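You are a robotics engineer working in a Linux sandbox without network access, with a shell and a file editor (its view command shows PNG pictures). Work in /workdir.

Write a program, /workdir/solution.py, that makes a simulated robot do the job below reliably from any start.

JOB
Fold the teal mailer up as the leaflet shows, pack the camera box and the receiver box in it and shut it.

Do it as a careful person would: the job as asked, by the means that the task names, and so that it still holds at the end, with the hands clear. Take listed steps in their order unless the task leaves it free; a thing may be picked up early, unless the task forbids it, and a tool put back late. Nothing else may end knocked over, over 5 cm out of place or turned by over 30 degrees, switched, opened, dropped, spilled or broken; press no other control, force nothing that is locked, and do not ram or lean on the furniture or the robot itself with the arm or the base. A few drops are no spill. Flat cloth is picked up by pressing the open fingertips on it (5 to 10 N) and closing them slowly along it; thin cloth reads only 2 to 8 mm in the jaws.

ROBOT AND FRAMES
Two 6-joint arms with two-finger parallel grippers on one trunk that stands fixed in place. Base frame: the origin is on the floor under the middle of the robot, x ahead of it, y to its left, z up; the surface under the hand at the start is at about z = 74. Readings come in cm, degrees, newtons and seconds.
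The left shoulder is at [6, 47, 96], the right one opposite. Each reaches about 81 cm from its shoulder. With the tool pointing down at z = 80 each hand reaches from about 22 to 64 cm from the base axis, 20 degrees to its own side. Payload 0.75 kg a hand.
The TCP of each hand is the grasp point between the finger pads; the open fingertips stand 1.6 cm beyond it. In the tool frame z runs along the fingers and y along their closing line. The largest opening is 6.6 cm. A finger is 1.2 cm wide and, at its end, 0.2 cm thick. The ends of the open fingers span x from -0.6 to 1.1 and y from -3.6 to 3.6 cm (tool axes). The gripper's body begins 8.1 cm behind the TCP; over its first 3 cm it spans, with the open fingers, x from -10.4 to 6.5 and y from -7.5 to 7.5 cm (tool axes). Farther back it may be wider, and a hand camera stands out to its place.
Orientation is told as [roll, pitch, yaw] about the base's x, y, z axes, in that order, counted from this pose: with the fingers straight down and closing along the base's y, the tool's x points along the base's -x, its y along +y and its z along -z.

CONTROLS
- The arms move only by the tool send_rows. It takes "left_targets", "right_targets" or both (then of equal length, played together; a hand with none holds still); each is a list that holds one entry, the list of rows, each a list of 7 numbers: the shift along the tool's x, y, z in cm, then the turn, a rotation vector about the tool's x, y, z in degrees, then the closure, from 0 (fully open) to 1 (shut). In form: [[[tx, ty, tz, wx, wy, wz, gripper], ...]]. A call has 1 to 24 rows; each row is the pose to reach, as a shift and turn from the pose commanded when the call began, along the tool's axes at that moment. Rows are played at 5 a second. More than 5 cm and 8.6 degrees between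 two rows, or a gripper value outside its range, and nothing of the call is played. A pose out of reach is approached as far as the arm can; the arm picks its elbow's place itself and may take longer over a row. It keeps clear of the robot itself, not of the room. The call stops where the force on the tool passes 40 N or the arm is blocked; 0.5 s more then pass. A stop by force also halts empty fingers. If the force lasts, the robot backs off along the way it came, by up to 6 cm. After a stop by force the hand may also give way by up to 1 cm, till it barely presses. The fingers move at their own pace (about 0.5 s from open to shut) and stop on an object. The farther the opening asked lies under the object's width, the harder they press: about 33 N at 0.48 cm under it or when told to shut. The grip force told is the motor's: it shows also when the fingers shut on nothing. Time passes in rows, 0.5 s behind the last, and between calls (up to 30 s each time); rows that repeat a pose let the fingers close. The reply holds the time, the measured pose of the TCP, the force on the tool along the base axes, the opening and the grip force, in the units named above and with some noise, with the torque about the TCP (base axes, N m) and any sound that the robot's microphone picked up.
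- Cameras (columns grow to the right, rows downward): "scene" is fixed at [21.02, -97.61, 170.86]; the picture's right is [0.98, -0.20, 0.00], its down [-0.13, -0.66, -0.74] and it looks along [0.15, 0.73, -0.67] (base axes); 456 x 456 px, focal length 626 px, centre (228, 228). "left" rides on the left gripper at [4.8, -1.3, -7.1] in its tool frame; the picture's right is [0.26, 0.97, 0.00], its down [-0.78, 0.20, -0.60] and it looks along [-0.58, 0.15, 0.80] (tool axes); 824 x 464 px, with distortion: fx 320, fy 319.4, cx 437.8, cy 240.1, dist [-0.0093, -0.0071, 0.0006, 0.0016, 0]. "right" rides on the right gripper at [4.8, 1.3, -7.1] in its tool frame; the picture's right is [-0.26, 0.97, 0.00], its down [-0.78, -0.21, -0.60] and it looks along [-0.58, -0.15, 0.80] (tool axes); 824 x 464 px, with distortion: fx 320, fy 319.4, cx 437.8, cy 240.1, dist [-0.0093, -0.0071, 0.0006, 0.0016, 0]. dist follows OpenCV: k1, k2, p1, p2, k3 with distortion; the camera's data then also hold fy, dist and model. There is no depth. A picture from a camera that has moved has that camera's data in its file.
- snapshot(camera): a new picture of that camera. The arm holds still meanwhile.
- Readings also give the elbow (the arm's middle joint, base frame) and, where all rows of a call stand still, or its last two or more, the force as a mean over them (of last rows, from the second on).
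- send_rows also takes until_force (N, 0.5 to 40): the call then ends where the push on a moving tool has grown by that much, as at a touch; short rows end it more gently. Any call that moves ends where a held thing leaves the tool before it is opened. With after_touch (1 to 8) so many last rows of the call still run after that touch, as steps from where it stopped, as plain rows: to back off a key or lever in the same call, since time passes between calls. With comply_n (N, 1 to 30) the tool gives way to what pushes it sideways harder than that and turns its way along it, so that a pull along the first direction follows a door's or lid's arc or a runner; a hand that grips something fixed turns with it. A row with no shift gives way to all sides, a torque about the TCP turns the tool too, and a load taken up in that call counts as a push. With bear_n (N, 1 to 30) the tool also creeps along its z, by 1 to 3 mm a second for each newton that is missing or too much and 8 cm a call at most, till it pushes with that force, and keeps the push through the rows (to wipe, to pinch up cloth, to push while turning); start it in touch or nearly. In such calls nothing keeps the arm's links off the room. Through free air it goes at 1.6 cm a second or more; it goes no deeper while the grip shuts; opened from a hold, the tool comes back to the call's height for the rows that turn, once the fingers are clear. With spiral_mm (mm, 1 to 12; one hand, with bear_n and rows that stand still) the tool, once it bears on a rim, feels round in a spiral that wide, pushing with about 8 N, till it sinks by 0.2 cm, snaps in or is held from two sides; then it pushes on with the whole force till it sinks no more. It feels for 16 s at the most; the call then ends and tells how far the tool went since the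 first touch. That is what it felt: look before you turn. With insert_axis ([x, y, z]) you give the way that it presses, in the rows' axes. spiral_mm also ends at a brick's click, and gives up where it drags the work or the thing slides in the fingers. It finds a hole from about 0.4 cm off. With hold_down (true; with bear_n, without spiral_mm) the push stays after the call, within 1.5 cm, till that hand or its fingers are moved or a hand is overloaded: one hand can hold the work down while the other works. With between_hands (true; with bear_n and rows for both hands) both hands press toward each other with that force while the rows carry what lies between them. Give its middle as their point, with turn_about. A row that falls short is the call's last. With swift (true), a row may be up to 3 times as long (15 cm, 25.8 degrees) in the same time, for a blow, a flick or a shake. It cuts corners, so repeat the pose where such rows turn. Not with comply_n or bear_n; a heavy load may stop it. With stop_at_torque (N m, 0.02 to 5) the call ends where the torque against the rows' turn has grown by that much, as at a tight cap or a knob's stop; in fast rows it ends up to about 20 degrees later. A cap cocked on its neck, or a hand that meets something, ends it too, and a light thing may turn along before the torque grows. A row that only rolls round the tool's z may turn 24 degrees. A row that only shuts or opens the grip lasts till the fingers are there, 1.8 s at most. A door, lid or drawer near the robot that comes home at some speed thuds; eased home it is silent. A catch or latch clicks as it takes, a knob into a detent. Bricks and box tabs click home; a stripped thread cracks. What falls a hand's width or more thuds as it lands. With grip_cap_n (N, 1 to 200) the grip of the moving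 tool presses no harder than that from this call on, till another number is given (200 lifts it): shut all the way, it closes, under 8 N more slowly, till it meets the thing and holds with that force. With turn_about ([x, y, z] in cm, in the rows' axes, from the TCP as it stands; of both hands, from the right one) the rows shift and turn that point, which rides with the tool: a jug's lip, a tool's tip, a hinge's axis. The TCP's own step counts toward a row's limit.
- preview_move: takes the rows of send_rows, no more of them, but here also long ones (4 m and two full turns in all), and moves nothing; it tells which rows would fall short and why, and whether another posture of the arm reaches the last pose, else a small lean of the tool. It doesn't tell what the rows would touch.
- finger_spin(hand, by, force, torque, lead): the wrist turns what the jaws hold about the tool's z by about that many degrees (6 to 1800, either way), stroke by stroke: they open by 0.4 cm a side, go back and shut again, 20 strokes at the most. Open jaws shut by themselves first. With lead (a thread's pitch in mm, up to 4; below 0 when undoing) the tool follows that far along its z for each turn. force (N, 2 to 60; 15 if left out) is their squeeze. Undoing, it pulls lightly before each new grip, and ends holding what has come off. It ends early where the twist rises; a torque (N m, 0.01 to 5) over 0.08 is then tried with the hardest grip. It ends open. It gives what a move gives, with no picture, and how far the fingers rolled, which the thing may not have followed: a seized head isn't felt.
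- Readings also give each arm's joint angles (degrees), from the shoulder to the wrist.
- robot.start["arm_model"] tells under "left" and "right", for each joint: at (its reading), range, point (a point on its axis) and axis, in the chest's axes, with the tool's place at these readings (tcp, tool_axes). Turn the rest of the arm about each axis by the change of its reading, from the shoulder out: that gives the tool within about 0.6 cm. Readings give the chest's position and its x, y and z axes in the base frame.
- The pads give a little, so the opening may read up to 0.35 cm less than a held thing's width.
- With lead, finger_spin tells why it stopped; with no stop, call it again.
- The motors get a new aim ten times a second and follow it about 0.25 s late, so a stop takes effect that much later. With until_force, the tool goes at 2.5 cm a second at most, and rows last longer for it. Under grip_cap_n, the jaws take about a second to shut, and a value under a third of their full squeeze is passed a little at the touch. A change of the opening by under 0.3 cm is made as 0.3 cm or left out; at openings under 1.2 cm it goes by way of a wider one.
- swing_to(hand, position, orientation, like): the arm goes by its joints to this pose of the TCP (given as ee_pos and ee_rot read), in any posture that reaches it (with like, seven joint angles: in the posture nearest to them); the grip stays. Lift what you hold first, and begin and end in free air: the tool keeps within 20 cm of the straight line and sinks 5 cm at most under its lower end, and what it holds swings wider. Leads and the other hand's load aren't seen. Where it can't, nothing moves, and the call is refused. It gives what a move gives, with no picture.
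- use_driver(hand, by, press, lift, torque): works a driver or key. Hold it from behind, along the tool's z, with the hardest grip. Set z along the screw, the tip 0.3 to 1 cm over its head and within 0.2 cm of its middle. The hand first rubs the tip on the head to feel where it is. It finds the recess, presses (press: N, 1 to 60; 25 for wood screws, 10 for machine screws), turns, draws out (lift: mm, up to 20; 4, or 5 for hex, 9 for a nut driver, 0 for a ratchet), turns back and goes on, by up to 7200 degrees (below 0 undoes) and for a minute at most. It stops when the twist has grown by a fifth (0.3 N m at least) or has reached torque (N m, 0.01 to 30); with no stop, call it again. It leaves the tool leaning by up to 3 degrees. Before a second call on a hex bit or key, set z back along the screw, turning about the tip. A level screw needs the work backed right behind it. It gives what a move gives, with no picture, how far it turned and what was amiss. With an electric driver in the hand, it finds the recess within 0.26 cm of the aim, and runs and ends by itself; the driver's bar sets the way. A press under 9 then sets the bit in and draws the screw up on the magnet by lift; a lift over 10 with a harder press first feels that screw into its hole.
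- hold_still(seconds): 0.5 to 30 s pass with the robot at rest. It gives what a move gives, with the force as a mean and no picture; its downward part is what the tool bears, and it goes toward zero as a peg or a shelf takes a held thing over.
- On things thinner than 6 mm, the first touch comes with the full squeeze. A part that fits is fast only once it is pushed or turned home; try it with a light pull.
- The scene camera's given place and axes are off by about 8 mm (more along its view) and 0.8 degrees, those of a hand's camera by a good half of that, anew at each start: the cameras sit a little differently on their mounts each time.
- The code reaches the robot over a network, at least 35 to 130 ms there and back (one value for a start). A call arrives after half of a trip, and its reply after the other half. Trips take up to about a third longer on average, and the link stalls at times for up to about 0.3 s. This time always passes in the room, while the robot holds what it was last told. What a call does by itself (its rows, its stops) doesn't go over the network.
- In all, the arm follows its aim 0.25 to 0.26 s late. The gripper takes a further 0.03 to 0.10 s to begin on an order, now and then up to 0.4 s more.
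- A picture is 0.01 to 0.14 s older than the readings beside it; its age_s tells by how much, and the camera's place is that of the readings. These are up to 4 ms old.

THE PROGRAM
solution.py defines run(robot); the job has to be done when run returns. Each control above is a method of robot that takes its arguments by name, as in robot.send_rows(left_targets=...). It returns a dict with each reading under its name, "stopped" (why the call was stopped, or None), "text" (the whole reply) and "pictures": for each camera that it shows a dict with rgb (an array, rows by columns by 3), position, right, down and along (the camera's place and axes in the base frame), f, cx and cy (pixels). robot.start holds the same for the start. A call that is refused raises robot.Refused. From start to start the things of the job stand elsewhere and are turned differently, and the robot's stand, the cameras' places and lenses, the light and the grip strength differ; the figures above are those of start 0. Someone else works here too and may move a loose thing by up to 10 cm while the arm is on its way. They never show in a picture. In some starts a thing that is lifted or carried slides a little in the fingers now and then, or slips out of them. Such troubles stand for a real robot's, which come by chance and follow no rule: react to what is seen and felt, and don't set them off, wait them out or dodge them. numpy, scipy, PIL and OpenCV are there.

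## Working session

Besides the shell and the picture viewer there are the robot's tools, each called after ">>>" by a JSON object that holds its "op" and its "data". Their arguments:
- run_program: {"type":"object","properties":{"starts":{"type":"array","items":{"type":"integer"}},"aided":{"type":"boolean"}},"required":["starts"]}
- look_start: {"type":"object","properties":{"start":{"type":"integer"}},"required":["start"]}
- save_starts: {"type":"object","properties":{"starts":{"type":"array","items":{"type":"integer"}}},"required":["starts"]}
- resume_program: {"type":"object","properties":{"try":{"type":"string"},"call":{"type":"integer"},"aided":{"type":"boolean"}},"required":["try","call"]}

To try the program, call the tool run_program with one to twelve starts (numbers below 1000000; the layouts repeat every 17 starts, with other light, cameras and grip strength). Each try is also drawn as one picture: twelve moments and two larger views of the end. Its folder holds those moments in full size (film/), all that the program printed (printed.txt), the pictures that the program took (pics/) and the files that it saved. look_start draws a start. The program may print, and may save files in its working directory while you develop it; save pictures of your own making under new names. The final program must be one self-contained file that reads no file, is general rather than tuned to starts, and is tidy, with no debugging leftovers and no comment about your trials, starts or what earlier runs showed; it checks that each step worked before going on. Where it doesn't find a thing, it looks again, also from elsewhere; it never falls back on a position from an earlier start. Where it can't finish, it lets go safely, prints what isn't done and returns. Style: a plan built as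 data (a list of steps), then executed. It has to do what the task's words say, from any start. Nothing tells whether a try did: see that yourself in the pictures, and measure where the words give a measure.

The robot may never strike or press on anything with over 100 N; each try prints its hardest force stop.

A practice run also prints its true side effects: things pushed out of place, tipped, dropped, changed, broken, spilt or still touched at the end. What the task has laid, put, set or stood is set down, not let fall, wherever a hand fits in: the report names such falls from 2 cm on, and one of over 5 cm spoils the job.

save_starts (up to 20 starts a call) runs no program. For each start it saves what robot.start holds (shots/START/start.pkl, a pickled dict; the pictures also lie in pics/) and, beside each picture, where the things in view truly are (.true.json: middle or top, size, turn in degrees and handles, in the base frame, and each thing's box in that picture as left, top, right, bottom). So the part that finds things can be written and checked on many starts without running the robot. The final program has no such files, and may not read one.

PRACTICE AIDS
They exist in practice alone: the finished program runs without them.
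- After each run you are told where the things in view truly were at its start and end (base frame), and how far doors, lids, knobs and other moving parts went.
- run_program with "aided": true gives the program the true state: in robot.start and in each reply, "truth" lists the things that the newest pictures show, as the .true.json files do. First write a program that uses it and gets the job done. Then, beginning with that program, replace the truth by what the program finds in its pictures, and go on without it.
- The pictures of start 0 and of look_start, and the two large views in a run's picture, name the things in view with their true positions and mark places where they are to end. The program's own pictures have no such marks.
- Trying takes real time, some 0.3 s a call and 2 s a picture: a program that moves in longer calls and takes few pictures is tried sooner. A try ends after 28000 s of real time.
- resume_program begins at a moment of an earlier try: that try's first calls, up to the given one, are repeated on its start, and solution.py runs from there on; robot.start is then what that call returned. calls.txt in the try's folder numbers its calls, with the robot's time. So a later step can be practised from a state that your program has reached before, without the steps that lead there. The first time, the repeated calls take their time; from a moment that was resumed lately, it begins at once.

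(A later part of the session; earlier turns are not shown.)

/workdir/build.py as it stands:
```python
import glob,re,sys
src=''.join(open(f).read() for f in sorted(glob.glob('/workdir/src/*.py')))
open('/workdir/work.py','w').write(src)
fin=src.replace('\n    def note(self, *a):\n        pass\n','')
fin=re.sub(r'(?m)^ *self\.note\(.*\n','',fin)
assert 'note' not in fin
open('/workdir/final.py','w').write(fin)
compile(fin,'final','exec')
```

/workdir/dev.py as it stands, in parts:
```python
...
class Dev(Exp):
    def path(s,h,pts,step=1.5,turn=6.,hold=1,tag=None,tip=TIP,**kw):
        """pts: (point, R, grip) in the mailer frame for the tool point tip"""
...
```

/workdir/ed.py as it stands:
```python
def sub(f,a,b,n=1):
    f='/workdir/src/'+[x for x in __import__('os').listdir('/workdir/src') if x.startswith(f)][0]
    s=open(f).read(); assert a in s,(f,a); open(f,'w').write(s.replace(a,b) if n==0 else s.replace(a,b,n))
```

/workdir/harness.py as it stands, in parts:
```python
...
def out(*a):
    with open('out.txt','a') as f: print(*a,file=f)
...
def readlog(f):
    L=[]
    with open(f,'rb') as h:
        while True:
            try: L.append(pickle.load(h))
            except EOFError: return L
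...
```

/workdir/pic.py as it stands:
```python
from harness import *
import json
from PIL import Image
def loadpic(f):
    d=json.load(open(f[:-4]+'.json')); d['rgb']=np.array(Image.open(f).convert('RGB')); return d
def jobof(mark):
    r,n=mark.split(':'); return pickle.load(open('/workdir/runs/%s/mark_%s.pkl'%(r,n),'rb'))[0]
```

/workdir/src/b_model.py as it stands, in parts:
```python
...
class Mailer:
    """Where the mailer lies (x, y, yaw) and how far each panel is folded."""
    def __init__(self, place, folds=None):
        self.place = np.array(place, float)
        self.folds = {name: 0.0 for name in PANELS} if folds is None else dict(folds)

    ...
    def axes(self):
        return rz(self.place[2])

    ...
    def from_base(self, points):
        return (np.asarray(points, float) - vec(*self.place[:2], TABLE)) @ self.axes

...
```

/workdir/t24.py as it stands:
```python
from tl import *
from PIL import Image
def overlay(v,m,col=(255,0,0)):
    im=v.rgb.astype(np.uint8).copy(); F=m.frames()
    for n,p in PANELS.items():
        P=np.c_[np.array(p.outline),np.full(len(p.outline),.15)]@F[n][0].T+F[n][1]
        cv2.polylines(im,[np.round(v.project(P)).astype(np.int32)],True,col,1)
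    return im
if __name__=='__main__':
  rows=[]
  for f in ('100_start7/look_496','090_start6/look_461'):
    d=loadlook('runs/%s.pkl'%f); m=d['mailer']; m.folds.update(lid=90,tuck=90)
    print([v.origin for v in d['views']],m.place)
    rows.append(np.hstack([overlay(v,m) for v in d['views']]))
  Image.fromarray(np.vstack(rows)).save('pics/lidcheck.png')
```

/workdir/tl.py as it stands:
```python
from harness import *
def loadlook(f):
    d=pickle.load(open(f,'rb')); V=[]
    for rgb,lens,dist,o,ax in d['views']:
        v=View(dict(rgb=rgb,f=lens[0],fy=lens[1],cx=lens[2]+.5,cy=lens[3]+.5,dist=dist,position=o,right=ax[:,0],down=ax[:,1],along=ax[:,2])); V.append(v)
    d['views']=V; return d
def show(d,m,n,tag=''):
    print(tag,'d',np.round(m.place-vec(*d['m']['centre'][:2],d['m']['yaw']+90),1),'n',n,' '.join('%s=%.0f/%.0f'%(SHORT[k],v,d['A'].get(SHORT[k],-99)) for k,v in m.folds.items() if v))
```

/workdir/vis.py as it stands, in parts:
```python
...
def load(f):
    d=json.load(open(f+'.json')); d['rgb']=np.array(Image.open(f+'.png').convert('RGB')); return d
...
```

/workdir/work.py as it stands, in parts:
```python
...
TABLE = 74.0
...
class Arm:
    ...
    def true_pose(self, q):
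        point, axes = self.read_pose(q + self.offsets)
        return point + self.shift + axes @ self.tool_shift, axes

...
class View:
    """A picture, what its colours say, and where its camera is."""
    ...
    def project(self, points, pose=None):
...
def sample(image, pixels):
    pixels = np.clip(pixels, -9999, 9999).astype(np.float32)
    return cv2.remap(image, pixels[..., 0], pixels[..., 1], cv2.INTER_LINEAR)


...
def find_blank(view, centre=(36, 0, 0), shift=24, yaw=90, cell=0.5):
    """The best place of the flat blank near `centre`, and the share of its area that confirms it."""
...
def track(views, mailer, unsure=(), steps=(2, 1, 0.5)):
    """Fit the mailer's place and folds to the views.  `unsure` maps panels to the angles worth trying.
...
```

View /workdir/pics/scenes.png

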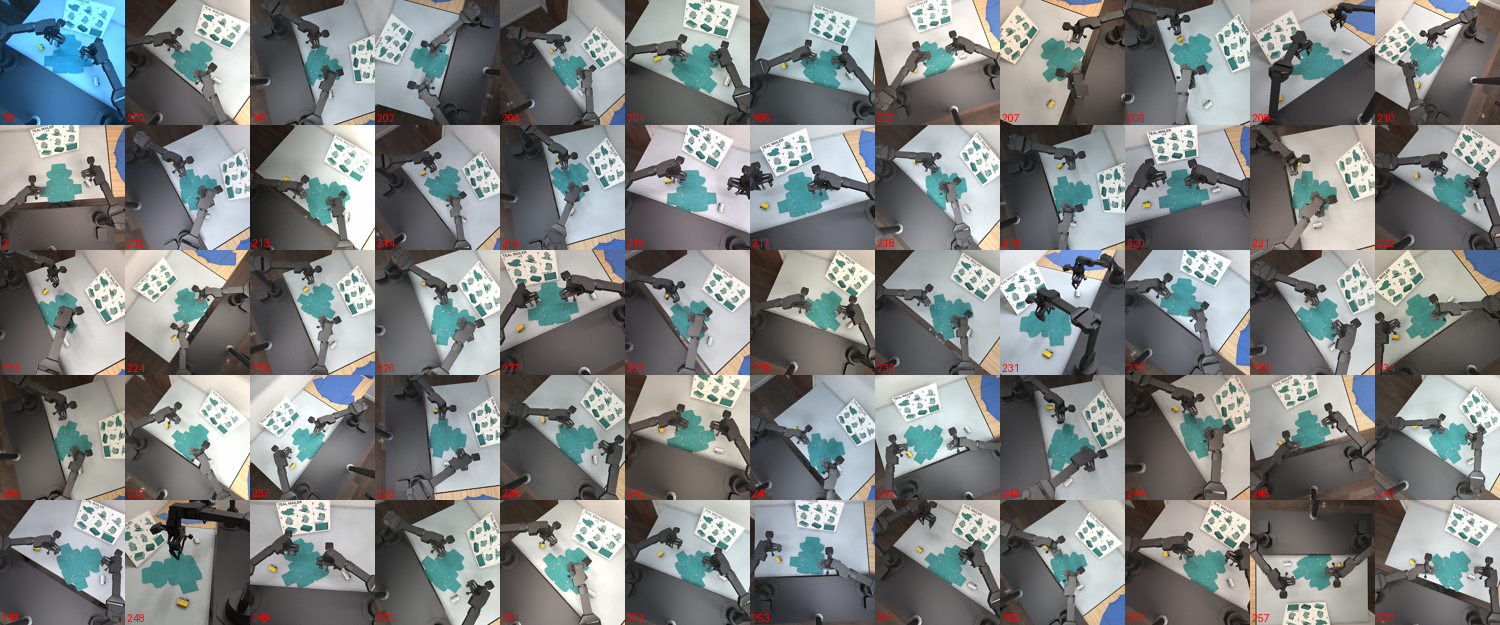

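View /workdir/pics/hands.png

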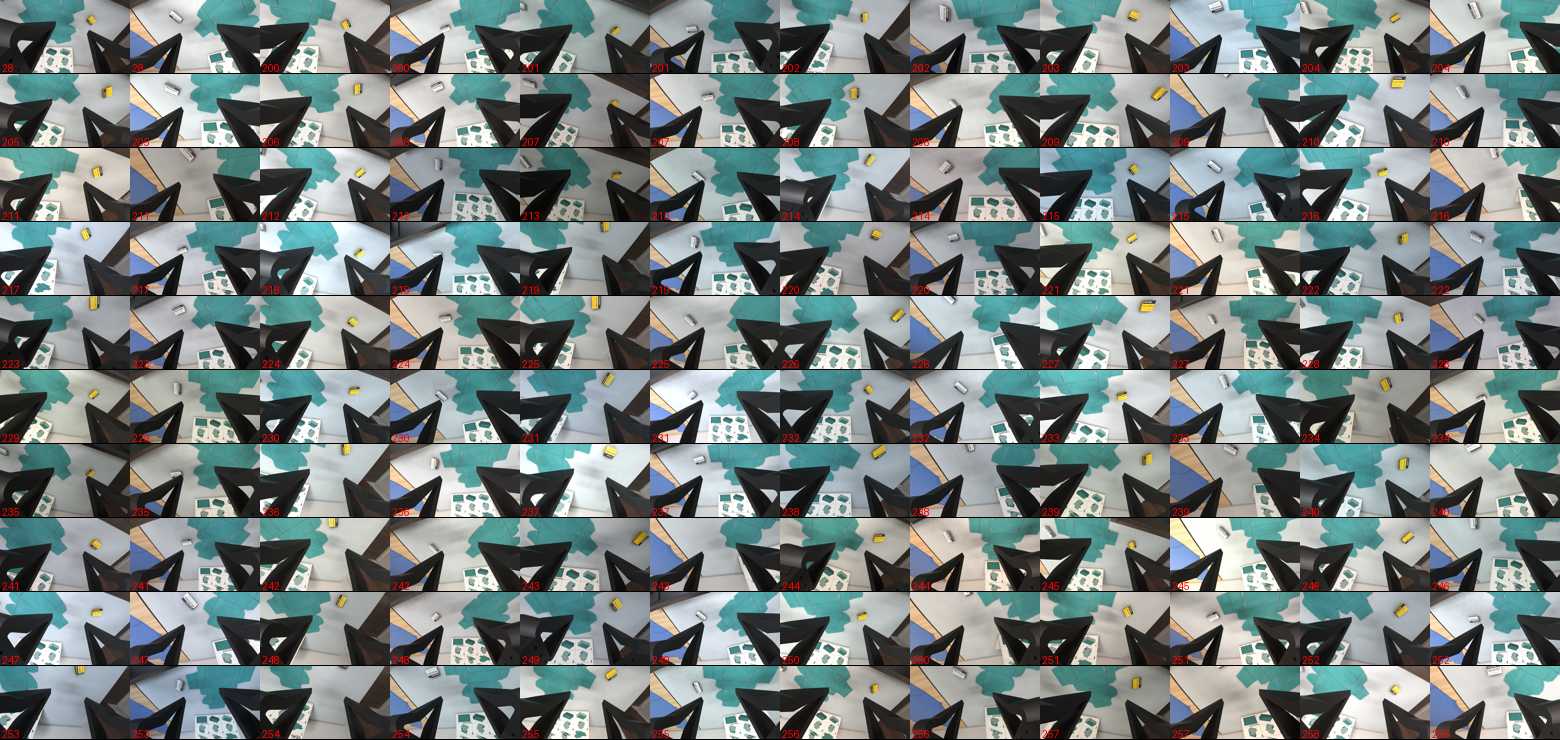

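```bash
cd /workdir && cp -r src old/src_103 && python3 - <<'E'
from ed import sub
sub('c','''    def __init__(self, picture, arm=None):''','''    def __init__(self, picture, arm=None, gains=1):''')
sub('c','''np.asarray(picture["rgb"], np.float32), (0, 0), 0.7)''','''np.float32(np.asarray(picture["rgb"]) * gains), (0, 0), 0.7)''')
sub('c','''def stack_frames(mailer):''','''def white_balance(picture):
    """The gains that make the table grey, and fairly light, in this picture's camera."""
    view = View(picture)
    grid = np.stack(np.meshgrid(np.arange(22, 56, 0.5), np.arange(-36, 36, 0.5), [TABLE]), -1)[:, :, 0]
    colours = sample(view.rgb, view.project(grid)).reshape(-1, 3)
    colours = colours[colours[:, 1] > 0]
    table = colours[colours[:, 0] > 0.65 * np.percentile(colours[:, 0], 90)]
    white = np.median(table[table.max(1) <= np.median(table.max(1))], 0)
    return max(white.mean(), 130) / white


def stack_frames(mailer):''')
sub('d','''        self.mailer = self.scene_error = None
''','''        self.mailer = self.scene_error = None
        self.gains = {name: white_balance(picture) for name, picture in robot.start["pictures"].items()}
''')
sub('d','''["pictures"][arm.name], arm)''','''["pictures"][arm.name], arm, self.gains[arm.name])''')
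sub('d','''["pictures"]["scene"])''','''["pictures"]["scene"], gains=self.gains["scene"])''')
E
python3 build.py; cat > t30.py <<'E'
from pic import *
import glob,pickle
rows=[]
for s in sorted(int(x) for x in os.listdir('shots')):
    st=pickle.load(open(f'shots/{s}/start.pkl','rb'))
    T=json.load(open(f'shots/{s}/pics/000_scene.true.json')); T=T if isinstance(T,list) else T['things']
    m=[t for t in T if t['name']=='teal mailer'][0]; M=Mailer((*m['centre'][:2],m['yaw']+90))
    for c,p in st['pictures'].items():
      for cast in ((1,1,1),(.55,1.05,1.45),(1.4,1,.55),(.7,1.35,.7),(1.25,.7,1.25)):
        if s==28 and c=='scene' and cast!=(1,1,1): continue
        q=dict(p,rgb=np.clip(p['rgb']*np.array(cast),0,255).astype(np.uint8))
        g=white_balance(q); v=View(q,gains=g); v0=View(p); 
        if cast==(1,1,1): ref=v; 
        t,pl=ref.evidence>0,ref.evidence<0
        if cast==(1,1,1): t,pl=v0.evidence>0,v0.evidence<0
        rows.append((s,c,cast,g,(v.evidence[t]>0).mean(),(v.evidence[pl]<0).mean(),(v.evidence[pl]>0).mean(),(v.evidence>0).sum()/t.sum(),(v.evidence<0).sum()/max(pl.sum(),1)))
for cast in ((1,1,1),(.55,1.05,1.45),(1.4,1,.55),(.7,1.35,.7),(1.25,.7,1.25)):
    R=[r for r in rows if r[2]==cast]; A=np.array([r[4:] for r in R])
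    print(cast,'\n',np.percentile(A,[0,5,50,95,100],axis=0).T)
    if cast==(1,1,1):
        for r in R:
            if abs(r[7]-1)>.15 or abs(r[8]-1)>.2 or np.abs(r[3]-1).max()>.25: print('  ',r[0],r[1],r[3],np.round(r[4:],2))
E
python3 t30.py
```

```text
(1, 1, 1) 
 [[     0.        0.97      0.99      1.        1.  ]
 [      nan       nan       nan       nan       nan]
 [      nan       nan       nan       nan       nan]
 [     0.        0.97      1.        1.01      1.02]
 [     0.91      0.98      1.01      1.04 126987.  ]]
   14 right [1.09 0.93 1.  ] [0.95 1.   0.   0.95 1.27]
   28 scene [1.79 0.95 0.72] [     0.01       nan       nan      0.25 126987.  ]
   225 left [1.68 0.89 0.91] [0.   1.   0.   0.   1.47]
   242 left [1.55 0.83 0.87] [0.   1.   0.   0.   1.42]
(0.55, 1.05, 1.45) 
 [[ nan  nan  nan  nan  nan]
 [0.98 0.99 1.   1.   1.  ]
 [0.   0.   0.   0.   0.  ]
 [ nan  nan  nan  nan  nan]
 [0.98 0.99 1.   1.02 1.04]]
(1.4, 1, 0.55) 
 [[ nan  nan  nan  nan  nan]
 [0.55 0.8  0.91 1.   1.  ]
 [0.   0.   0.   0.   0.07]
 [ nan  nan  nan  nan  nan]
 [0.55 0.8  0.92 1.01 1.09]]
(0.7, 1.35, 0.7) 
 [[ nan  nan  nan  nan  nan]
 [0.49 0.86 0.97 1.   1.  ]
 [0.   0.   0.   0.   0.04]
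 [ nan  nan  nan  nan  nan]
 [0.49 0.86 0.97 1.   1.  ]]
(1.25, 0.7, 1.25) 
 [[ nan  nan  nan  nan  nan]
 [0.63 0.88 1.   1.   1.  ]
 [0.   0.   0.   0.   0.  ]
 [ nan  nan  nan  nan  nan]
 [0.66 0.89 1.   1.06 1.12]]
```

```bash
cd /workdir && python3 - <<'E'
from ed import sub
sub('c','''    view = View(picture)
    grid = np.stack(np.meshgrid(np.arange(22, 56, 0.5), np.arange(-36, 36, 0.5), [TABLE]), -1)[:, :, 0]
    colours = sample(view.rgb, view.project(grid)).reshape(-1, 3)
    colours = colours[colours[:, 1] > 0]
''','''    colours = np.asarray(picture["rgb"], float)[::3, ::3].reshape(-1, 3)
''')
sub('c','''np.median(table[table.max(1) <= np.median(table.max(1))], 0)''','''np.median(table[table.sum(1) <= np.percentile(table.sum(1), 70)], 0)''')
E
python3 build.py; sed -i 's/np.percentile(A/np.nanpercentile(A/; s/np.abs(r\[3\]-1).max()>.25/np.abs(r[3]-1).max()>.17/' t30.py; python3 t30.py
```

```text
(1, 1, 1) 
 [[     0.01      0.98      1.        1.        1.  ]
 [     0.89      0.96      1.        1.        1.  ]
 [     0.        0.        0.        0.        0.  ]
 [     0.25      0.98      1.        1.01      1.03]
 [     0.89      0.96      1.        1.02 126086.  ]]
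   14 right [1.06 0.92 1.03] [0.95 1.   0.   0.95 1.24]
   28 scene [1.74 0.93 0.74] [     0.01       nan       nan      0.25 126086.  ]
(0.55, 1.05, 1.45) 
 [[0.98 0.99 1.   1.   1.  ]
 [0.98 0.99 1.   1.   1.  ]
 [0.   0.   0.   0.   0.  ]
 [0.98 0.99 1.   1.   1.01]
 [0.98 0.99 1.   1.01 1.03]]
(1.4, 1, 0.55) 
 [[0.88 0.96 1.   1.   1.  ]
 [0.56 0.74 0.89 1.   1.  ]
 [0.   0.   0.   0.01 0.07]
 [0.88 0.96 1.   1.09 1.53]
 [0.57 0.74 0.9  1.04 1.17]]
(0.7, 1.35, 0.7) 
 [[0.98 0.99 1.   1.   1.  ]
 [0.47 0.89 0.98 1.   1.  ]
 [0.   0.   0.   0.   0.03]
 [0.99 0.99 1.   1.08 1.55]
 [0.47 0.89 0.98 1.   1.  ]]
(1.25, 0.7, 1.25) 
 [[0.94 0.99 1.   1.   1.  ]
 [0.64 0.85 0.97 1.   1.  ]
 [0.   0.   0.   0.   0.  ]
 [0.94 0.99 1.   1.01 1.02]
 [0.66 0.86 1.   1.06 1.16]]
```

```bash
cd /workdir && cat > t31.py <<'E'
from pic import *
import pickle
R=[]
for s in sorted(int(x) for x in os.listdir('shots')):
    st=pickle.load(open(f'shots/{s}/start.pkl','rb'))
    T=json.load(open(f'shots/{s}/pics/000_scene.true.json')); T=T if isinstance(T,list) else T['things']
    m=[t for t in T if t['name']=='teal mailer'][0]; M=vec(*m['centre'][:2],m['yaw']+90)
    p=st['pictures']['scene']; v=View(p,gains=white_balance(p)); pl,sh=find_blank(v)
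    R.append((*(pl-M),sh))
    if np.abs((pl-M)/[3.5,3.5,5]).max()>1 or sh<.55 or s in (28,248,231,257,209): print(s,pl-M,round(sh,2),np.round(p['position']))
print(np.percentile(R,[0,5,50,95,100],axis=0))
E
python3 t31.py; for s in 19 31 27; do echo "== $s"; awk '/MARK s10/{f=1} /MARK s12/{f=0} f' runs/103_start$s/out.txt | grep -vE " (lift|bend|at|arc|off|under|left|back) " | cut -c1-200 | head -42; done
```

```text
28 [-1.  -0.3  1. ] 0.78 [  4.  -9. 176.]
209 [-0.5  0.3 -1. ] 0.76 [-31.  51. 187.]
221 [-2.1  0.3  0. ] 0.54 [ 32. -24. 178.]
223 [ 0.  -0.6  0. ] 0.47 [ 22. -34. 173.]
228 [ 0.1  0.8 -1. ] 0.42 [ 23. -28. 178.]
231 [-1.2  2.3  1. ] 0.71 [  1.  93. 181.]
248 [-0.2  1.3  1. ] 0.9 [ 23.  86. 143.]
257 [ 0.  -1.1  0. ] 0.85 [ 27.  -7. 180.]
[[-2.2  -2.6  -2.    0.42]
 [-2.1  -1.38 -1.    0.58]
 [-0.1   0.1   0.    0.78]
 [ 1.84  1.9   1.    0.89]
 [ 2.8   2.8   2.    0.91]]
== 19
MARK s10 call 263 t=570 LFe=82 RFe=85 LBe=84 RBe=85 F=88 B=84
294 shut l tip[-4.   6.6  7. ] e[-0.2  0.2 -0.3] F[ 2 -1  5] w0.00/26 LBe=88 Lo=81 Lt=68 Li=32 LFe=88
296 over r tip[-0.6 -5.1  6.5] e[-0.2  0.1  0.2] F[ 1 -1  4] w0.00/24 Lt=72
305 push r tip[-0.1 -5.8  2. ] e[-0.3  0.1 -0.1] F[-4  7  4] w0.00/24 LBe=89 Lo=89 B=84 Lt=88 Li=59 M=(37.0,0.4,74.1,-1.0,0)
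306 home r tip[ 0.  -7.2  2. ] e[-0.3 -0.2  0.4] F[-5 10  5] w0.00/24 Lt=89 Li=75 M=(37.1,0.1,74.1,-4.0,0)
307 home r tip[ 0.3 -7.5  2. ] e[0.  0.1 0.5] F[-7 16  5] w0.00/24 LBe=90 Lo=90 Lt=85 Li=80 LFe=90 M=(37.3,0.4,74.1,-5.0,0)
308 home r tip[ 0.6 -7.9  2.1] e[0.3 0.2 0.6] F[-6 16  3] w0.00/24 Lt=76 Li=93 M=(37.4,0.4,74.2,-5.0,0)
309 home r tip[ 0.5 -8.3  2.1] e[0.2 0.  0.7] F[-6 15  4] w0.00/24 Lt=70 Li=104 M=(37.3,0.4,74.2,-5.0,0)
310 press l tip[-1.4  8.8  5.5] e[-0.1 -0.  -0.2] F[-2  7  5] w4.65/2 Lt=69 Li=106 M=(37.2,0.4,74.2,-4.0,1)
311 press l tip[-1.3  8.8  5.4] e[-0.1 -0.  -0. ] F[-1  6 16] w4.71/4 B=83 Lt=70 M=(37.2,0.4,74.1,-4.0,0)
312 press l tip[-1.3  8.8  5.2] e[-0.  -0.1  0.1] F[-4  7 24] w4.84/8 
313 press l tip[-1.3  8.8  5.2] e[-0.  -0.1  0.1] F[ 1  4 28] w4.87/9 M=(37.2,0.4,74.2,-4.0,0)
314 press l tip[-1.3  8.8  5.1] e[-0.1 -0.1  0.1] F[ 0  4 31] w4.90/10 Li=107 M=(37.2,0.4,74.2,-5.0,0)
316 free r tip[ 0.1 -5.9  2.1] e[-0.1  0.1 -0. ] F[ 6 -9 -5] w0.00/24 M=(37.0,0.3,74.4,-6.0,2)
319 clear  
331 look [37.   0.2 -6.9] d [ 0.1 -0.3 -0.9] n 397 s [0.01 0.  ] F=84/86 B=84/83 LFe=84/90 LBe=83/90 Lo=90/90 Lt=53/70 Li=-6/107 RFe=83/85 RBe=88/85 1.1s
336 grip l tip[-5.7  4.2  3.9] e[-0.1  0.2 -0.1] F[-2  3  3] w0.19/33 LBe=88 Lo=82 Lt=51 Li=72 F=88 LFe=89 M=(37.1,0.5,74.1,-7.0,0)
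338 shifted l tip[-5.9  4.  10.8] e[-0.2  0.  -0.2] F[ 0  0 -4] w2.98/0 LBe=84 Lo=52 B=82 Lt=50 Li=63 F=85 LFe=83 M=(38.7,0.0,74.1,-4.0,0)
342 look [38.8 -0.3 -4.7] d [ 0.1 -0.3 -0.7] n 403 s [0.07 0.  ] F=80/85 B=83/82 LFe=84/83 LBe=83/84 Lo=86/52 Lt=50/50 Li=-10/63 RFe=83/85 RBe=87/85 0.3s
377 shut l tip[-4.2  6.6  6.7] e[-0.4  0.2 -0.6] F[ 2 -2  2] w0.00/26 LBe=84 Lo=37 Lt=53 Li=70 LFe=83
379 over r tip[-0.4 -5.   6.3] e[-0.   0.2 -0.1] F[ 3 -4  2] w0.00/26 Lo=36
386 push r tip[ 0.  -5.7  1.9] e[-0.1  0.2 -0.2] F[-5  6  3] w0.00/26 Lo=51 B=81 Lt=44 Li=58 M=(38.2,-3.4,74.2,-6.0,0)
387 home r tip[ 0.7 -6.6  1.7] e[0.4 0.4 0.1] F[-3 12  4] w0.00/25 LBe=80 Lo=56 B=80 Lt=39 Li=51 M=(38.9,-3.2,74.2,-4.0,0)
388 home r tip[ 1.  -7.   1.6] e[0.7 0.6 0.1] F[-7 22  6] w0.00/26 LBe=81 Lo=58 B=79 Li=50 M=(39.4,-2.9,74.3,-2.0,1)
389 home r tip[ 1.3 -7.3  1.6] e[1.  0.8 0.2] F[-9 26  5] w0.00/25 Lo=60 Li=48 F=83 M=(39.8,-2.6,74.5,-2.0,2)
390 home r tip[ 1.6 -7.5  1.7] e[1.3 0.9 0.3] F[-6 24  4] w0.00/25 LBe=82 Lo=63 B=78 Lt=40 Li=40 LFe=84 M=(40.2,-2.4,74.5,0.0,2)
391 home r tip[ 1.7 -7.6  1.9] e[1.4 0.9 0.4] F[-7 28  5] w0.00/26 LBe=81 B=76 Lt=41 Li=38 F=82 M=(40.4,-2.3,74.4,0.0,2)
392 home r tip[ 1.8 -7.7  1.9] e[1.5 0.8 0.5] F[-7 31  4] w0.00/26 LBe=80 B=75 Lt=42 Li=36 F=81 LFe=83
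403 look [36.5  0.2 -3. ] d [ 0.1 -0.3 -1. ] n 347 s [0.01 0.  ] F=76/76 B=73/72 LFe=82/75 LBe=83/80 Lo=44/44 Lt=78/39 Li=3/45 RFe=85/85 RBe=87/85 1.2s
436 shut l tip[-3.3  6.4  8.1] e[0.5 0.  0.8] F[ 1 -2  3] w0.00/26 Lo=52 Lt=50 Li=58
438 over r tip[-0.5 -5.1  6.4] e[-0.1  0.1  0. ] F[ 0 -1  2] w0.00/24 Lo=50 Li=59
447 push r tip[ 0.1 -5.7  1.9] e[-0.1  0.2 -0.2] F[-4  8  3] w0.00/24 Lo=49 Lt=50 Li=56 M=(36.4,-2.7,74.1,-2.0,0)
448 home r tip[-0.  -7.2  1.9] e[-0.3 -0.2  0.3] F[-6 12  4] w0.00/24 Lo=44 Lt=47 Li=48 LFe=72 M=(35.8,-3.4,74.1,-4.0,0)
449 home r tip[ 0.2 -7.7  1.9] e[-0.1 -0.   0.4] F[-6 16  6] w0.00/24 Lo=42 Lt=54 Li=40 LFe=71 M=(35.3,-2.9,74.1,-8.0,0)
450 home r tip[ 0.4 -8.   2. ] e[0.1 0.  0.5] F[-7 19  6] w0.00/24 Lt=58 Li=34 M=(34.8,-2.6,74.1,-11.0,0)
451 home r tip[ 0.6 -8.3  2. ] e[0.3 0.1 0.5] F[-5 17  5] w0.00/24 Lt=61 Li=30 M=(34.6,-2.3,74.1,-13.0,0)
452 press l tip[0.1 8.7 7.5] e[ 1.3 -0.1  1.7] F[-2 10  8] w4.59/0 Lo=38 Lt=62 Li=33 LFe=70 M=(34.5,-2.6,74.2,-13.0,0)
453 press l tip[0.  9.3 6.1] e[1.3 0.5 0.7] F[2 7 6] w4.59/1 LBe=78 Lo=24 Lt=68 Li=41 LFe=64 M=(34.4,-3.0,74.2,-12.0,0)
454 press l tip[-1.1  8.9  5. ] e[ 0.1  0.1 -0.2] F[2 4 4] w4.56/0 LBe=77 Lo=8 B=73 Lt=55 Li=53 LFe=50 M=(36.4,-5.0,74.2,2.0,0)
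455 press l tip[-1.5  9.1  4.1] e[-0.3  0.3 -0.9] F[1 4 3] w4.56/0 Lo=2 Lt=54 Li=58 M=(36.2,-5.2,74.2,2.0,0)
456 press l tip[-2.   9.3  3.5] e[-0.7  0.5 -1.6] F[2 3 4] w4.56/0 Lo=1 Lt=53 Li=57 LFe=49 M=(36.2,-5.5,74.2,2.0,0)
458 free r tip[ 0.1 -5.9  2.1] e[-0.1  0.  -0. ] F[  5 -10  -4] w0.00/24 LBe=79 Lo=16 B=72 Lt=48 Li=56 F=75 LFe=71 M=(36.3,-6.3,74.1,2.0,0)
== 31
MARK s10 call 260 t=581 LFe=85 RFe=86 LBe=85 RBe=86 F=89 B=83
292 shut l tip[-4.1  6.5  7. ] e[-0.3  0.1 -0.3] F[ 1 -1  5] w0.00/19 LFe=89 Lt=62 Li=35 Lo=84 LBe=88
294 over r tip[-0.6 -5.2  6.5] e[-0.3 -0.   0.1] F[ 1 -1  4] w0.00/20 Lt=69
300 push r tip[ 0.1 -5.7  2.1] e[-0.1  0.2 -0. ] F[-3  8  4] w0.00/19 Lt=83 Li=64 Lo=88 B=83 M=(37.4,0.1,74.1,-1.0,0)
301 home r tip[-0.1 -7.3  1.9] e[-0.4 -0.3  0.3] F[-4  7  3] w0.00/20 Lt=84 Li=82 Lo=89 LBe=90 M=(37.6,-0.2,74.1,-3.0,0)
302 home r tip[ 0.3 -7.7  2. ] e[ 0.  -0.1  0.5] F[-2  9  4] w0.00/20 LFe=90 Lt=76 Li=92 Lo=90 LBe=91 M=(37.7,0.0,74.2,-4.0,0)
303 home r tip[ 0.4 -8.2  2. ] e[ 0.1 -0.1  0.6] F[-5 14  3] w0.00/20 Lt=70 Li=104 LBe=90 M=(37.8,0.0,74.2,-4.0,0)
304 home r tip[ 0.1 -8.7  2.1] e[-0.2 -0.3  0.6] F[-6 14  4] w0.00/20 Li=110 B=82 RFe=85 M=(37.5,0.0,74.3,-3.0,1)
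305 press l tip[-1.6  8.6  5.6] e[-0.3 -0.2 -0.1] F[-1  4  5] w4.66/2 M=(37.5,0.1,74.2,-3.0,1)
306 press l tip[-1.5  8.7  5.2] e[-0.3 -0.1 -0.1] F[-2  4 12] w4.79/4 Lt=74 Li=106 B=83 M=(37.6,0.1,74.2,-3.0,0)
   NOTE 307 heard : click, click
307 press l tip[-1.5  8.6  5.1] e[-0.3 -0.2 -0.1] F[-1  3 17] w4.86/7 Lt=80 Li=101 M=(37.5,0.1,74.2,-3.0,0)
308 press l tip[-1.6  8.6  4.8] e[-0.4 -0.2 -0.2] F[ 0  3 22] w4.91/8 Lt=90 Li=90 B=88 M=(37.3,0.1,74.4,-4.0,2)
310 free r tip[ 0.1 -5.8  1.9] e[-0.   0.1 -0.2] F[ 5 -8 -5] w0.00/20 Lt=92 Li=89 M=(37.1,0.0,74.6,-6.0,3)
313 clear  
317 look [36.2  0.5 -7.1] d [-0.6  0.1 -0.1] n 412 s [0. 0.] F=85/88 B=88/88 LFe=91/90 LBe=90/90 Lo=90/90 Lt=90/90 Li=90/89 RFe=85/85 RBe=91/86 0.4s
MARK s11 call 317 t=694 Lo=90 Lt=90 Li=89 LFe=90 RFe=85 LBe=90 RBe=86 F=88 B=88
## 12 roll the right wall over its ears
322 grip l tip[-5.6  4.2  3.9] e[ 0.   0.2 -0.1] F[1 0 5] w0.20/24 F=89 M=(36.9,0.3,74.1,-7.0,0)
324 shifted l tip[-5.9  4.2 10.9] e[-0.3  0.2 -0.1] F[ 1 -2 -3] w2.99/0 M=(37.9,-0.2,74.1,0.0,0)
328 look [37.4 -0.1 -0.5] d [-0.5  0.1 -0.5] n 454 s [0. 0.] F=88/89 B=88/88 LFe=93/90 LBe=89/90 Lo=89/90 Lt=91/90 Li=90/89 RFe=84/85 RBe=91/86 0.3s
360 shut r tip[-4.2  6.7  6.7] e[-0.4  0.3 -0.6] F[-1  1  4] w0.00/19 RBe=89 Ro=82 Rt=87 Ri=16 RFe=89
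362 over l tip[-0.5 -5.1  6.4] e[-0.1  0.1  0. ] F[2 0 3] w0.00/20 Rt=88
369 push l tip[ 0.1 -5.8  2.3] e[-0.1  0.1  0.2] F[-4  6  5] w0.00/19 RBe=90 Ro=90 Rt=99 Ri=46 RFe=90 M=(38.2,-0.4,74.1,0.0,0)
370 home l tip[ 0.4 -6.9  2. ] e[0.1 0.1 0.4] F[-5 13  5] w0.00/19 Ri=61 M=(38.5,-0.1,74.1,3.0,0)
371 home l tip[ 0.9 -7.3  2.2] e[0.6 0.3 0.7] F[-5 17  6] w0.00/20 Rt=98 M=(38.7,-0.5,74.1,4.0,0)
372 home l tip[ 1.1 -7.6  2.3] e[0.8 0.5 0.8] F[-7 20  8] w0.00/20 Ri=62 M=(38.8,-0.7,74.1,5.0,0)
373 home l tip[ 1.3 -7.8  2.3] e[1.  0.5 0.9] F[-8 23  8] w0.00/20 Rt=93 Ri=68 M=(38.9,-0.9,74.1,5.0,0)
374 home l tip[ 1.4 -8.3  2.5] e[1.1 0.3 1.1] F[-3 17  6] w0.00/19 Rt=78 Ri=89 M=(38.9,-0.8,74.1,5.0,0)
   NOTE 375 heard : click, click
387 look [37.4 -0.1 -0.5] d [  11.   -16.1 -134.5] n 10 s [0.85 0.  ] F=88/89 B=84/89 LFe=93/90 LBe=89/90 Lo=89/90 Lt=91/90 Li=90/89 RFe=84/90 RBe=91/90 Ro=90/90 Rt=72/80 Ri=108/99 2.3s
   NOTE 388 heard : thud
   moved 390 camera box [36.9, 44.8, 75.0] 176.0 0
392 look [37.4 -0.1 -0.5] d [   2.1  -31.1 -210.5] n 12 s [0.97 0.  ] F=88/89 B=84/89 LFe=93/90 LBe=89/90 Lo=89/90 Lt=91/90 Li=90/89 RFe=84/90 RBe=91/90 Ro=90/90 Rt=72/80 Ri=108/99 1.8s
405 look [ 73.1 -17.9   1. ] d [  37.8  -48.9 -209. ] n 147 s [0.   0.17] F=81/89 B=74/89 LFe=93/90 LBe=89/90 Lo=88/90 Lt=91/90 Li=90/89 RFe=85/90 RBe=89/90 Ro=108/90 Rt=34/80 Ri=12/99 2.8s
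EXC gave up
== 27
MARK s10 call 280 t=599 LFe=80 RFe=84 LBe=84 RBe=86 F=89 B=83
313 shut l tip[-4.1  6.6  6.8] e[-0.3  0.2 -0.4] F[ 1 -1  5] w0.00/24 LBe=88 Lt=86 Li=12 Lo=82 LFe=88
315 over r tip[-0.5 -5.2  6.7] e[-0.1  0.   0.4] F[ 0 -2  5] w0.00/23 Li=14 M=(36.8,0.1,74.1,0.0,0)
322 push r tip[ 0.1 -5.8  2.2] e[-0.1  0.1  0.1] F[-5  7  4] w0.00/23 LBe=90 Lt=94 Li=52 Lo=90 B=85 LFe=90 M=(37.0,0.2,74.1,-1.0,0)
323 home r tip[ 0.4 -7.   2. ] e[0.1 0.  0.3] F[-6 13  5] w0.00/23 Li=67 M=(37.2,0.0,74.1,-3.0,0)
324 home r tip[ 0.8 -7.4  2.1] e[0.5 0.3 0.6] F[-5 16  8] w0.00/24 Lt=92 Li=70 M=(37.4,0.3,74.1,-4.0,0)
325 home r tip[ 1.1 -7.7  2.2] e[0.8 0.3 0.7] F[-7 19  8] w0.00/23 Lt=86 Li=78 M=(37.6,0.5,74.1,-5.0,0)
326 home r tip[ 0.9 -8.2  2.2] e[0.6 0.1 0.8] F[-6 16  5] w0.00/23 Lt=75 Li=95 M=(37.5,0.5,74.1,-4.0,0)
327 home r tip[ 0.3 -8.8  2.3] e[-0.  -0.3  0.8] F[-5 16  5] w0.00/24 Lt=71 Li=109 B=84 M=(37.1,0.3,74.2,-2.0,0)
328 press l tip[-1.4  8.7  5.5] e[-0.1 -0.1 -0.3] F[-2  6  5] w4.67/2 Lt=79 Li=102 M=(36.9,0.2,74.2,-3.0,1)
   NOTE 329 heard : click, click
329 press l tip[-1.3  8.7  5.4] e[-0.1 -0.1 -0. ] F[ 0  6 15] w4.74/4 Lt=84 Li=97 B=87 F=87 M=(36.9,0.2,74.1,-3.0,0)
330 press l tip[-1.3  8.7  5.2] e[-0.  -0.1  0. ] F[-1  6 21] w4.78/6 Lt=94 Li=86 F=88
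331 press l tip[-1.3  8.7  5.1] e[-0.  -0.1  0.1] F[ 1  5 28] w4.83/7 M=(36.9,0.2,74.2,-3.0,0)
333 free r tip[ 0.1 -5.7  1.9] e[-0.   0.2 -0.2] F[ 6 -8 -5] w0.00/23 B=88
336 clear  
340 look [36.9  0.  -4.3] d [ 0.5 -0.4 -0.3] n 395 s [0.02 0.  ] F=85/88 B=88/88 LFe=91/90 LBe=90/90 Lo=90/90 Lt=90/93 Li=90/86 RFe=87/84 RBe=92/85 0.3s
MARK s11 call 340 t=714 Lo=90 Lt=93 Li=86 LFe=90 RFe=84 LBe=90 RBe=85 F=88 B=88
## 12 roll the right wall over its ears
368 shut r tip[-4.2  6.7  6.6] e[-0.4  0.3 -0.6] F[ 1 -2  3] w0.00/26 
370 over l tip[-0.5 -5.1  6.3] e[-0.1  0.1 -0.1] F[1 0 2] w0.00/22 
378 push l tip[ 0.  -5.8  2. ] e[-0.1  0.1 -0.1] F[-4  6  2] w0.00/23 
379 home l tip[-0.3 -7.7  2. ] e[-0.6 -0.7  0.4] F[-2  4  3] w0.00/23 
380 home l tip[-0.6 -8.6  2.1] e[-0.9 -1.   0.6] F[-3  6  2] w0.00/23 M=(36.2,0.4,74.1,-6.0,0)
381 press r tip[-2.1  8.5  5.6] e[-0.9 -0.3 -0.2] F[-1  4  3] w4.60/0 RBe=84 M=(36.3,0.4,74.1,-5.0,0)
382 press r tip[-2.1  8.6  4.9] e[-0.9 -0.2 -0.5] F[-2  5 12] w4.65/2 F=89
383 press r tip[-2.   8.6  4.8] e[-0.8 -0.2 -0.3] F[-3  5 17] w4.60/4 F=90
384 press r tip[-2.1  8.6  4.8] e[-0.8 -0.2 -0.3] F[-3  4 24] w4.58/0 RFe=86 F=91 Ro=1 RBe=83 M=(36.2,0.4,74.2,-5.0,1)
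385 press r tip[-2.1  8.7  4.7] e[-0.8 -0.2 -0.3] F[-2  6 28] w4.62/1 RBe=82
387 free l tip[ 0.  -5.9  1.9] e[-0.2  0.1 -0.2] F[ 6 -7 -4] w0.00/23 RFe=85 M=(36.2,0.4,74.2,-5.0,0)
390 clear  
402 look [36.9  0.  -4. ] d [ 0.5 -0.3 -0. ] n 400 s [0.02 0.  ] F=89/91 B=88/88 LFe=95/90 LBe=89/90 Lo=90/90 Lt=90/93 Li=90/86 RFe=83/74 RBe=96/80 Ro=-0/0 Rt=11/6 Ri=-5/-1 1.0s
434 shut r tip[-4.   6.6  6.8] e[-0.2  0.2 -0.5] F[1 0 4] w0.00/24 RFe=88 Ro=80 RBe=88 Rt=92 Ri=8
436 over l tip[-0.6 -5.1  6.5] e[-0.3  0.1  0.1] F[-1  0  4] w0.00/26 Ro=78 Rt=94 Ri=9
443 push l tip[ 0.2 -5.6  2.1] e[ 0.   0.3 -0. ] F[-4  6  4] w0.00/26 RFe=89 Ro=88 RBe=89 Rt=91 Ri=54 M=(36.8,0.0,74.1,-3.0,0)
444 home l tip[ 0.4 -7.   2. ] e[ 0.1 -0.   0.4] F[-6 12  5] w0.00/26 Ro=89 Rt=98 Ri=63 M=(36.8,0.3,74.1,-1.0,0)
445 home l tip[ 0.8 -7.4  2.1] e[0.5 0.2 0.6] F[-4 13  6] w0.00/26 RFe=90 Ro=90 RBe=90 Rt=96 Ri=65 M=(37.0,-0.1,74.1,0.0,0)
446 home l tip[ 1.2 -7.7  2.2] e[0.9 0.4 0.7] F[-7 19  8] w0.00/25 Rt=93 Ri=68 M=(37.1,-0.4,74.1,1.0,0)
447 home l tip[ 1.3 -7.9  2.2] e[1.  0.4 0.8] F[-6 19  6] w0.00/26 Rt=85 Ri=79 M=(37.2,-0.4,74.1,1.0,0)
448 home l tip[ 0.4 -8.8  2.4] e[ 0.1 -0.3  0.9] F[-4 16  4] w0.00/26 Rt=71 Ri=109 M=(36.7,-0.1,74.2,-2.0,0)
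   NOTE 449 heard : click, click
449 press r tip[-1.5  8.8  5.4] e[-0.3  0.  -0.3] F[-3  6  5] w4.67/1 B=89 F=89 Rt=80 Ri=100 M=(36.5,0.0,74.1,-2.0,0)
```

```bash
cd /workdir && cat > t32.py <<'E'
from pic import *
import re,glob,sys
for run in sorted(glob.glob('runs/%s_start*'%sys.argv[1])):
    if not os.path.exists(run+'/mark_s10.pkl'): continue
    J=jobof(run[5:]+':s10'); arms=J['arms']; L={l['n']:l for l in readlog(run+'/log.pkl')}
    txt=open(run+'/out.txt').read().splitlines(); place=None; line=''
    for t in txt:
        m=re.match(r'(\d+) look \[(.*?)\]',t)
        if m: place=vec(*map(float,m[2].split()))
        m=re.match(r'(\d+) (push|home) (l|r) tip',t)
        if m:
            n=int(m[1]); ps=1 if m[3]=='l' else -1; side=-ps; l=L[n]; M=Mailer(place); mir=vec(1,side,1)
            def at(s,tip):
                p,a=arms[s].true_pose(l['arms'][arms[s].name][4]); return M.from_base(p+a@(vec(1,s,1)*tip))*mir
            P=at(ps,TIP); B=at(side,TIP+(-.5,2.3,0)); k='L' if side==1 else 'R'; A=l['A']
            F=mir*(M.axes.T@l['arms'][arms[ps].name][5])
            if m[2]=='push': print(line); line='%s %s '%(run[-2:],k)
            line+='|%.2f %.1f %.1f %2.0fN %3.0f/%2.0f'%(B[1]-P[1],P[0],P[2],-F[1],A.get(k+'o',0)+A.get(k+'t',0)+A.get(k+'i',0)-90,A.get(k+'t',0))
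        if 'click, click' in t: line+=' OK'
    print(line)
E
python3 t32.py 103 | grep -v '^$'
```

```text
17 L |3.82 0.2 2.0  6N 150/84|2.22 0.5 1.8 12N 165/84|1.86 0.8 1.9 12N 170/74|0.89 0.4 2.0 13N 180/70|0.85 0.4 2.0 16N 180/70 OK
17 R |3.79 0.2 2.1  8N 148/99|2.65 0.7 1.9 14N 160/99|2.62 1.2 2.0 20N 160/97|2.53 1.3 2.0 21N 161/94|2.27 1.4 2.1 19N 164/85|1.00 0.5 2.2 17N 180/70 OK
18 L |3.83 0.2 1.9  6N 148/78|2.00 0.2 1.9  9N 167/78|1.41 0.4 1.8 13N 174/70|0.87 0.3 1.9 16N 180/69 OK
18 R |3.86 0.2 2.0  6N 147/98|2.56 0.5 1.8 12N 160/98|2.49 1.0 1.8 18N 161/93|2.34 1.3 1.9 19N 164/88|1.54 0.9 2.0 17N 172/71|0.84 0.5 2.0 16N 180/71 OK
19 L |3.76 -0.0 2.0  7N 146/88|1.97 0.0 1.9 10N 163/89|1.83 0.4 1.9 16N 165/85|1.49 0.7 2.0 16N 169/76|1.09 0.6 2.1 15N 174/70
19 L |4.05 0.1 1.8  6N  63/44|2.89 0.7 1.7 12N  56/39|2.78 1.0 1.5 22N  57/39|2.69 1.3 1.6 26N  56/39|2.35 1.5 1.6 24N  53/40|2.27 1.6 1.8 28N  52/41|2.17 1.7 1.9 31N  51/42
19 L |3.73 0.1 1.8  8N  65/50|1.67 -0.0 1.9 12N  49/47|1.28 0.3 1.9 16N  47/54|1.14 0.5 2.0 19N  45/58|1.05 0.6 2.0 17N  44/61
20 L |3.71 0.1 1.9  7N 149/88|2.27 0.3 1.7 14N 164/88|2.04 0.6 1.8 12N 166/81|1.42 0.6 1.8 14N 174/71|0.80 0.5 2.0 16N 180/70 OK
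20 R |3.73 0.1 2.0  6N 149/98|2.61 0.7 1.9 12N 160/98|2.55 1.2 2.0 18N 162/93|2.26 1.3 2.0 17N 165/83|1.53 0.9 2.1 16N 174/70|1.04 0.6 2.0 21N 181/74 OK
21 L |3.64 0.3 2.0  7N 149/86|2.20 0.4 1.9 11N 165/86|1.94 0.7 1.9 15N 168/78|1.23 0.7 1.8 14N 177/69|0.95 0.6 1.8 19N 180/70|0.89 0.6 1.9 21N 180/70 OK
21 R |3.76 0.3 2.0  7N 146/98|2.49 0.5 1.7 11N 160/98|2.28 0.9 1.8 18N 162/93|2.11 1.1 1.9 19N 164/88|1.65 1.2 2.1 16N 169/76|0.78 0.4 2.1 15N 180/71 OK
23 L |3.61 0.2 2.2  6N 148/89|2.24 0.5 1.9 11N 163/89|2.04 0.8 1.9 15N 165/83|1.53 0.8 2.0 13N 171/73|0.80 0.6 2.1 13N 180/70 OK
23 R |3.83 0.4 2.1  3N 146/98|2.46 0.5 1.9 12N 160/98|2.35 0.9 2.0 16N 160/96|2.07 1.2 2.1 19N 163/89|1.72 1.2 2.2 17N 167/80|0.64 0.6 2.3 16N 180/72 OK
25 L |3.63 0.1 2.0  6N 147/88|2.00 0.3 1.9 12N 163/89|1.90 0.7 1.9 15N 166/83|1.43 0.8 2.0 14N 170/74|0.80 0.3 2.1 13N 179/69 OK
25 R |3.86 0.3 1.9  7N 145/89|2.16 0.4 2.0 11N 160/98|2.04 0.7 2.0 15N 161/96|1.95 1.1 2.1 20N 162/92|1.79 1.2 2.1 20N 164/87|1.59 1.2 2.3 18N 167/80|0.52 0.4 2.4 17N 180/70 OK
26 L |3.78 0.2 2.0  7N 149/90|2.46 0.5 1.8 13N 162/90|2.29 0.9 1.9 15N 164/85|1.52 0.8 1.9 15N 174/70|0.86 0.5 2.0 14N 180/70 OK
26 R |3.79 -0.0 2.1  7N 146/98|2.34 0.3 1.9 12N 160/98|2.27 0.7 2.0 17N 161/96|2.09 1.0 2.1 20N 163/89|1.66 1.2 2.3 15N 168/79|0.60 0.3 2.4 17N 181/76 OK
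27 L |3.68 0.1 2.2  7N 146/94|2.28 0.5 1.9 13N 161/94|2.14 0.8 2.1 16N 162/92|1.98 1.1 2.1 19N 164/86|1.47 1.0 2.1 16N 170/75|0.65 0.3 2.2 16N 180/71 OK
27 R |3.79 0.1 2.0  6N -84/ 6|1.13 -0.3 1.9  4N -84/ 6|0.04 -0.5 2.1  6N -84/ 6
27 R |4.02 0.3 2.1  6N 144/91|2.27 0.4 2.0 12N 160/98|2.11 0.8 2.1 13N 161/96|2.12 1.1 2.1 19N 161/93|1.92 1.2 2.2 19N 164/85|0.57 0.4 2.4 16N 180/71 OK
29 L |3.90 -0.0 2.1  8N 148/85|2.18 0.1 1.9 13N 165/86|2.00 0.6 1.8 16N 168/79|1.40 0.5 1.8 13N 175/70|0.83 0.3 2.0 17N 180/70 OK
29 R |4.00 0.1 2.2  5N 147/99|2.66 0.6 2.0 12N 159/99|2.50 0.9 2.1 16N 160/98|2.46 1.2 2.1 19N 160/98|2.24 1.4 2.2 19N 162/91|1.73 1.4 2.3 17N 170/75|0.87 0.7 2.5 15N 181/77 OK
31 L |3.77 0.1 2.0  8N 145/83|1.77 0.0 1.8  7N 165/84|1.44 0.4 1.9  9N 169/76|0.96 0.4 2.0 14N 174/70|0.39 0.0 2.0 14N 180/70 OK
31 R |3.81 0.1 2.2  6N 145/99|2.41 0.5 1.9 13N 160/99|2.32 0.9 2.1 17N 160/98|2.25 1.2 2.2 20N 160/98|2.07 1.4 2.3 23N 162/93|1.70 1.4 2.4 17N 168/78 OK
```

```bash
cd /workdir && python3 - <<'E'
from pic import *
for s,n0 in ((20,508),(26,530),(31,377)):
    L={l['n']:l for l in readlog('runs/103_start%d/log.pkl'%s)}
    for n in range(n0-1,n0+3):
        if n in L: print(s,n,[(k,v[4],np.round(v[5]),v[6]) for k,v in L[n]['arms'].items()], L[n]['A'].get('T'),L[n]['A'].get('Lid'))
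E
sed -n '505,512p' runs/103_start20/calls.txt | cut -c1-200
```

```text
20 507 [('left', array([37.7, 36. , 88.1, 32.8, 52.2, 13.4]), array([ 1.,  4., 20.]), False), ('right', array([ 56.6,  33.8,  79.2,   2.1,  43.8, -35.7]), array([3., 8., 2.]), True)] 98.3 47.2
20 508 [('left', array([37.7, 36. , 88.1, 32.9, 52.2, 13.4]), array([ 0., -1.,  5.]), False), ('right', array([ 60.1,  32.2,  86.3, -14.2,  34.1, -22.2]), array([1., 0., 2.]), True)] 109.7 52.8
20 509 [('left', array([37.4, 35.8, 88. , 32.7, 52.2, 13.6]), array([-2.,  4., -1.]), True), ('right', array([ 60. ,  32.1,  86.3, -14.1,  34. , -22.2]), array([0., 1., 1.]), False)] 106.2 53.1
20 510 [('left', array([35.3, 29.7, 88.2, 30.8, 58.2, 14.8]), array([ 4., -3., -3.]), True), ('right', array([ 60. ,  32.1,  86.4, -14.1,  34. , -22.2]), array([0., 1., 2.]), False)] 105.3 53.1
26 529 [('left', array([37.5, 36.1, 87.6, 32.8, 52.5, 17.9]), array([ 1.,  4., 20.]), False), ('right', array([ 57.2,  34.9,  78.1,  -0.2,  42.6, -38.3]), array([4., 9., 1.]), True)] 107.0 49.5
26 530 [('left', array([37.5, 36.1, 87.5, 32.9, 52.5, 17.9]), array([-1.,  0.,  4.]), False), ('right', array([ 60.6,  32.9,  85.4, -16. ,  32.6, -25.8]), array([0., 1., 3.]), True)] 113.9 53.0
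26 531 [('left', array([37.2, 35.9, 87.5, 32.6, 52.5, 18.1]), array([-3.,  4., -1.]), True), ('right', array([ 60.5,  32.9,  85.4, -16.2,  32.6, -25.7]), array([1., 1., 2.]), False)] 116.1 52.6
26 532 [('left', array([34.8, 29.4, 87.8, 30.7, 58.4, 19. ]), array([ 6., -6., -3.]), True), ('right', array([ 60.5,  32.9,  85.5, -16.3,  32.5, -25.7]), array([1., 1., 1.]), False)] 115.9 52.6
31 376 [('left', array([  58.1,   44.7,   81.6,   21.8,   24.1, -145.8]), array([ 10., -15., -15.]), True), ('right', array([  39.3,   34.1,  120.1,  110. ,   47.2, -113.7]), array([-2.,  0.,  4.]), False)] -0.0 -0.2
31 377 [('left', array([  57.7,   44.5,   80.3,   18.6,   28.9, -141.9]), array([ 1., -3., -3.]), True), ('right', array([  39.3,   34.1,  120. ,  109.9,   47.2, -113.8]), array([ 1., -1.,  2.]), False)] -0.0 -2.6
31 379 [('left', array([  57.7,   44.5,   80.3,   18.5,   28.9, -142. ]), array([ 2., -3., -5.]), False), ('right', array([  39.4,   34.1,  120. ,  110.2,   47.1, -113.8]), array([-1., -0., -3.]), True)] -0.0 -2.2
505 1036.2 s send_rows
506 1037.8 s send_rows
507 1039.2 s send_rows
508 1040.8 s send_rows
509 1042.0 s send_rows
510 1043.7 s send_rows
511 1045.0 s send_rows
512 1045.8 s swing_to
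```

```bash
cd /workdir && cat > t33.py <<'E'
from t24 import *
d=loadlook('runs/103_start20/look_520.pkl'); m=d['mailer']; print({SHORT[k]:round(v) for k,v in m.folds.items()})
mm=m
for _ in range(3): mm,n=track(d['views'],mm,d['k']['unsure']); show(d,mm,n)
t=Mailer(mm.place,mm.folds); t.folds.update({KEY[k]:v for k,v in d['A'].items()})
Image.fromarray(np.vstack([np.hstack([overlay(v,x)[:330,130:700] for v in d['views']]) for x in (mm,t)])).save('pics/lidcheck.png')
E
python3 t33.py
```

```text
Traceback (most recent call last):
  File "/workdir/t33.py", line 2, in <module>
    d=loadlook('runs/103_start20/look_520.pkl'); m=d['mailer']; print({SHORT[k]:round(v) for k,v in m.folds.items()})
                                                                       ~~~~~^^^
KeyError: 'floor'
```

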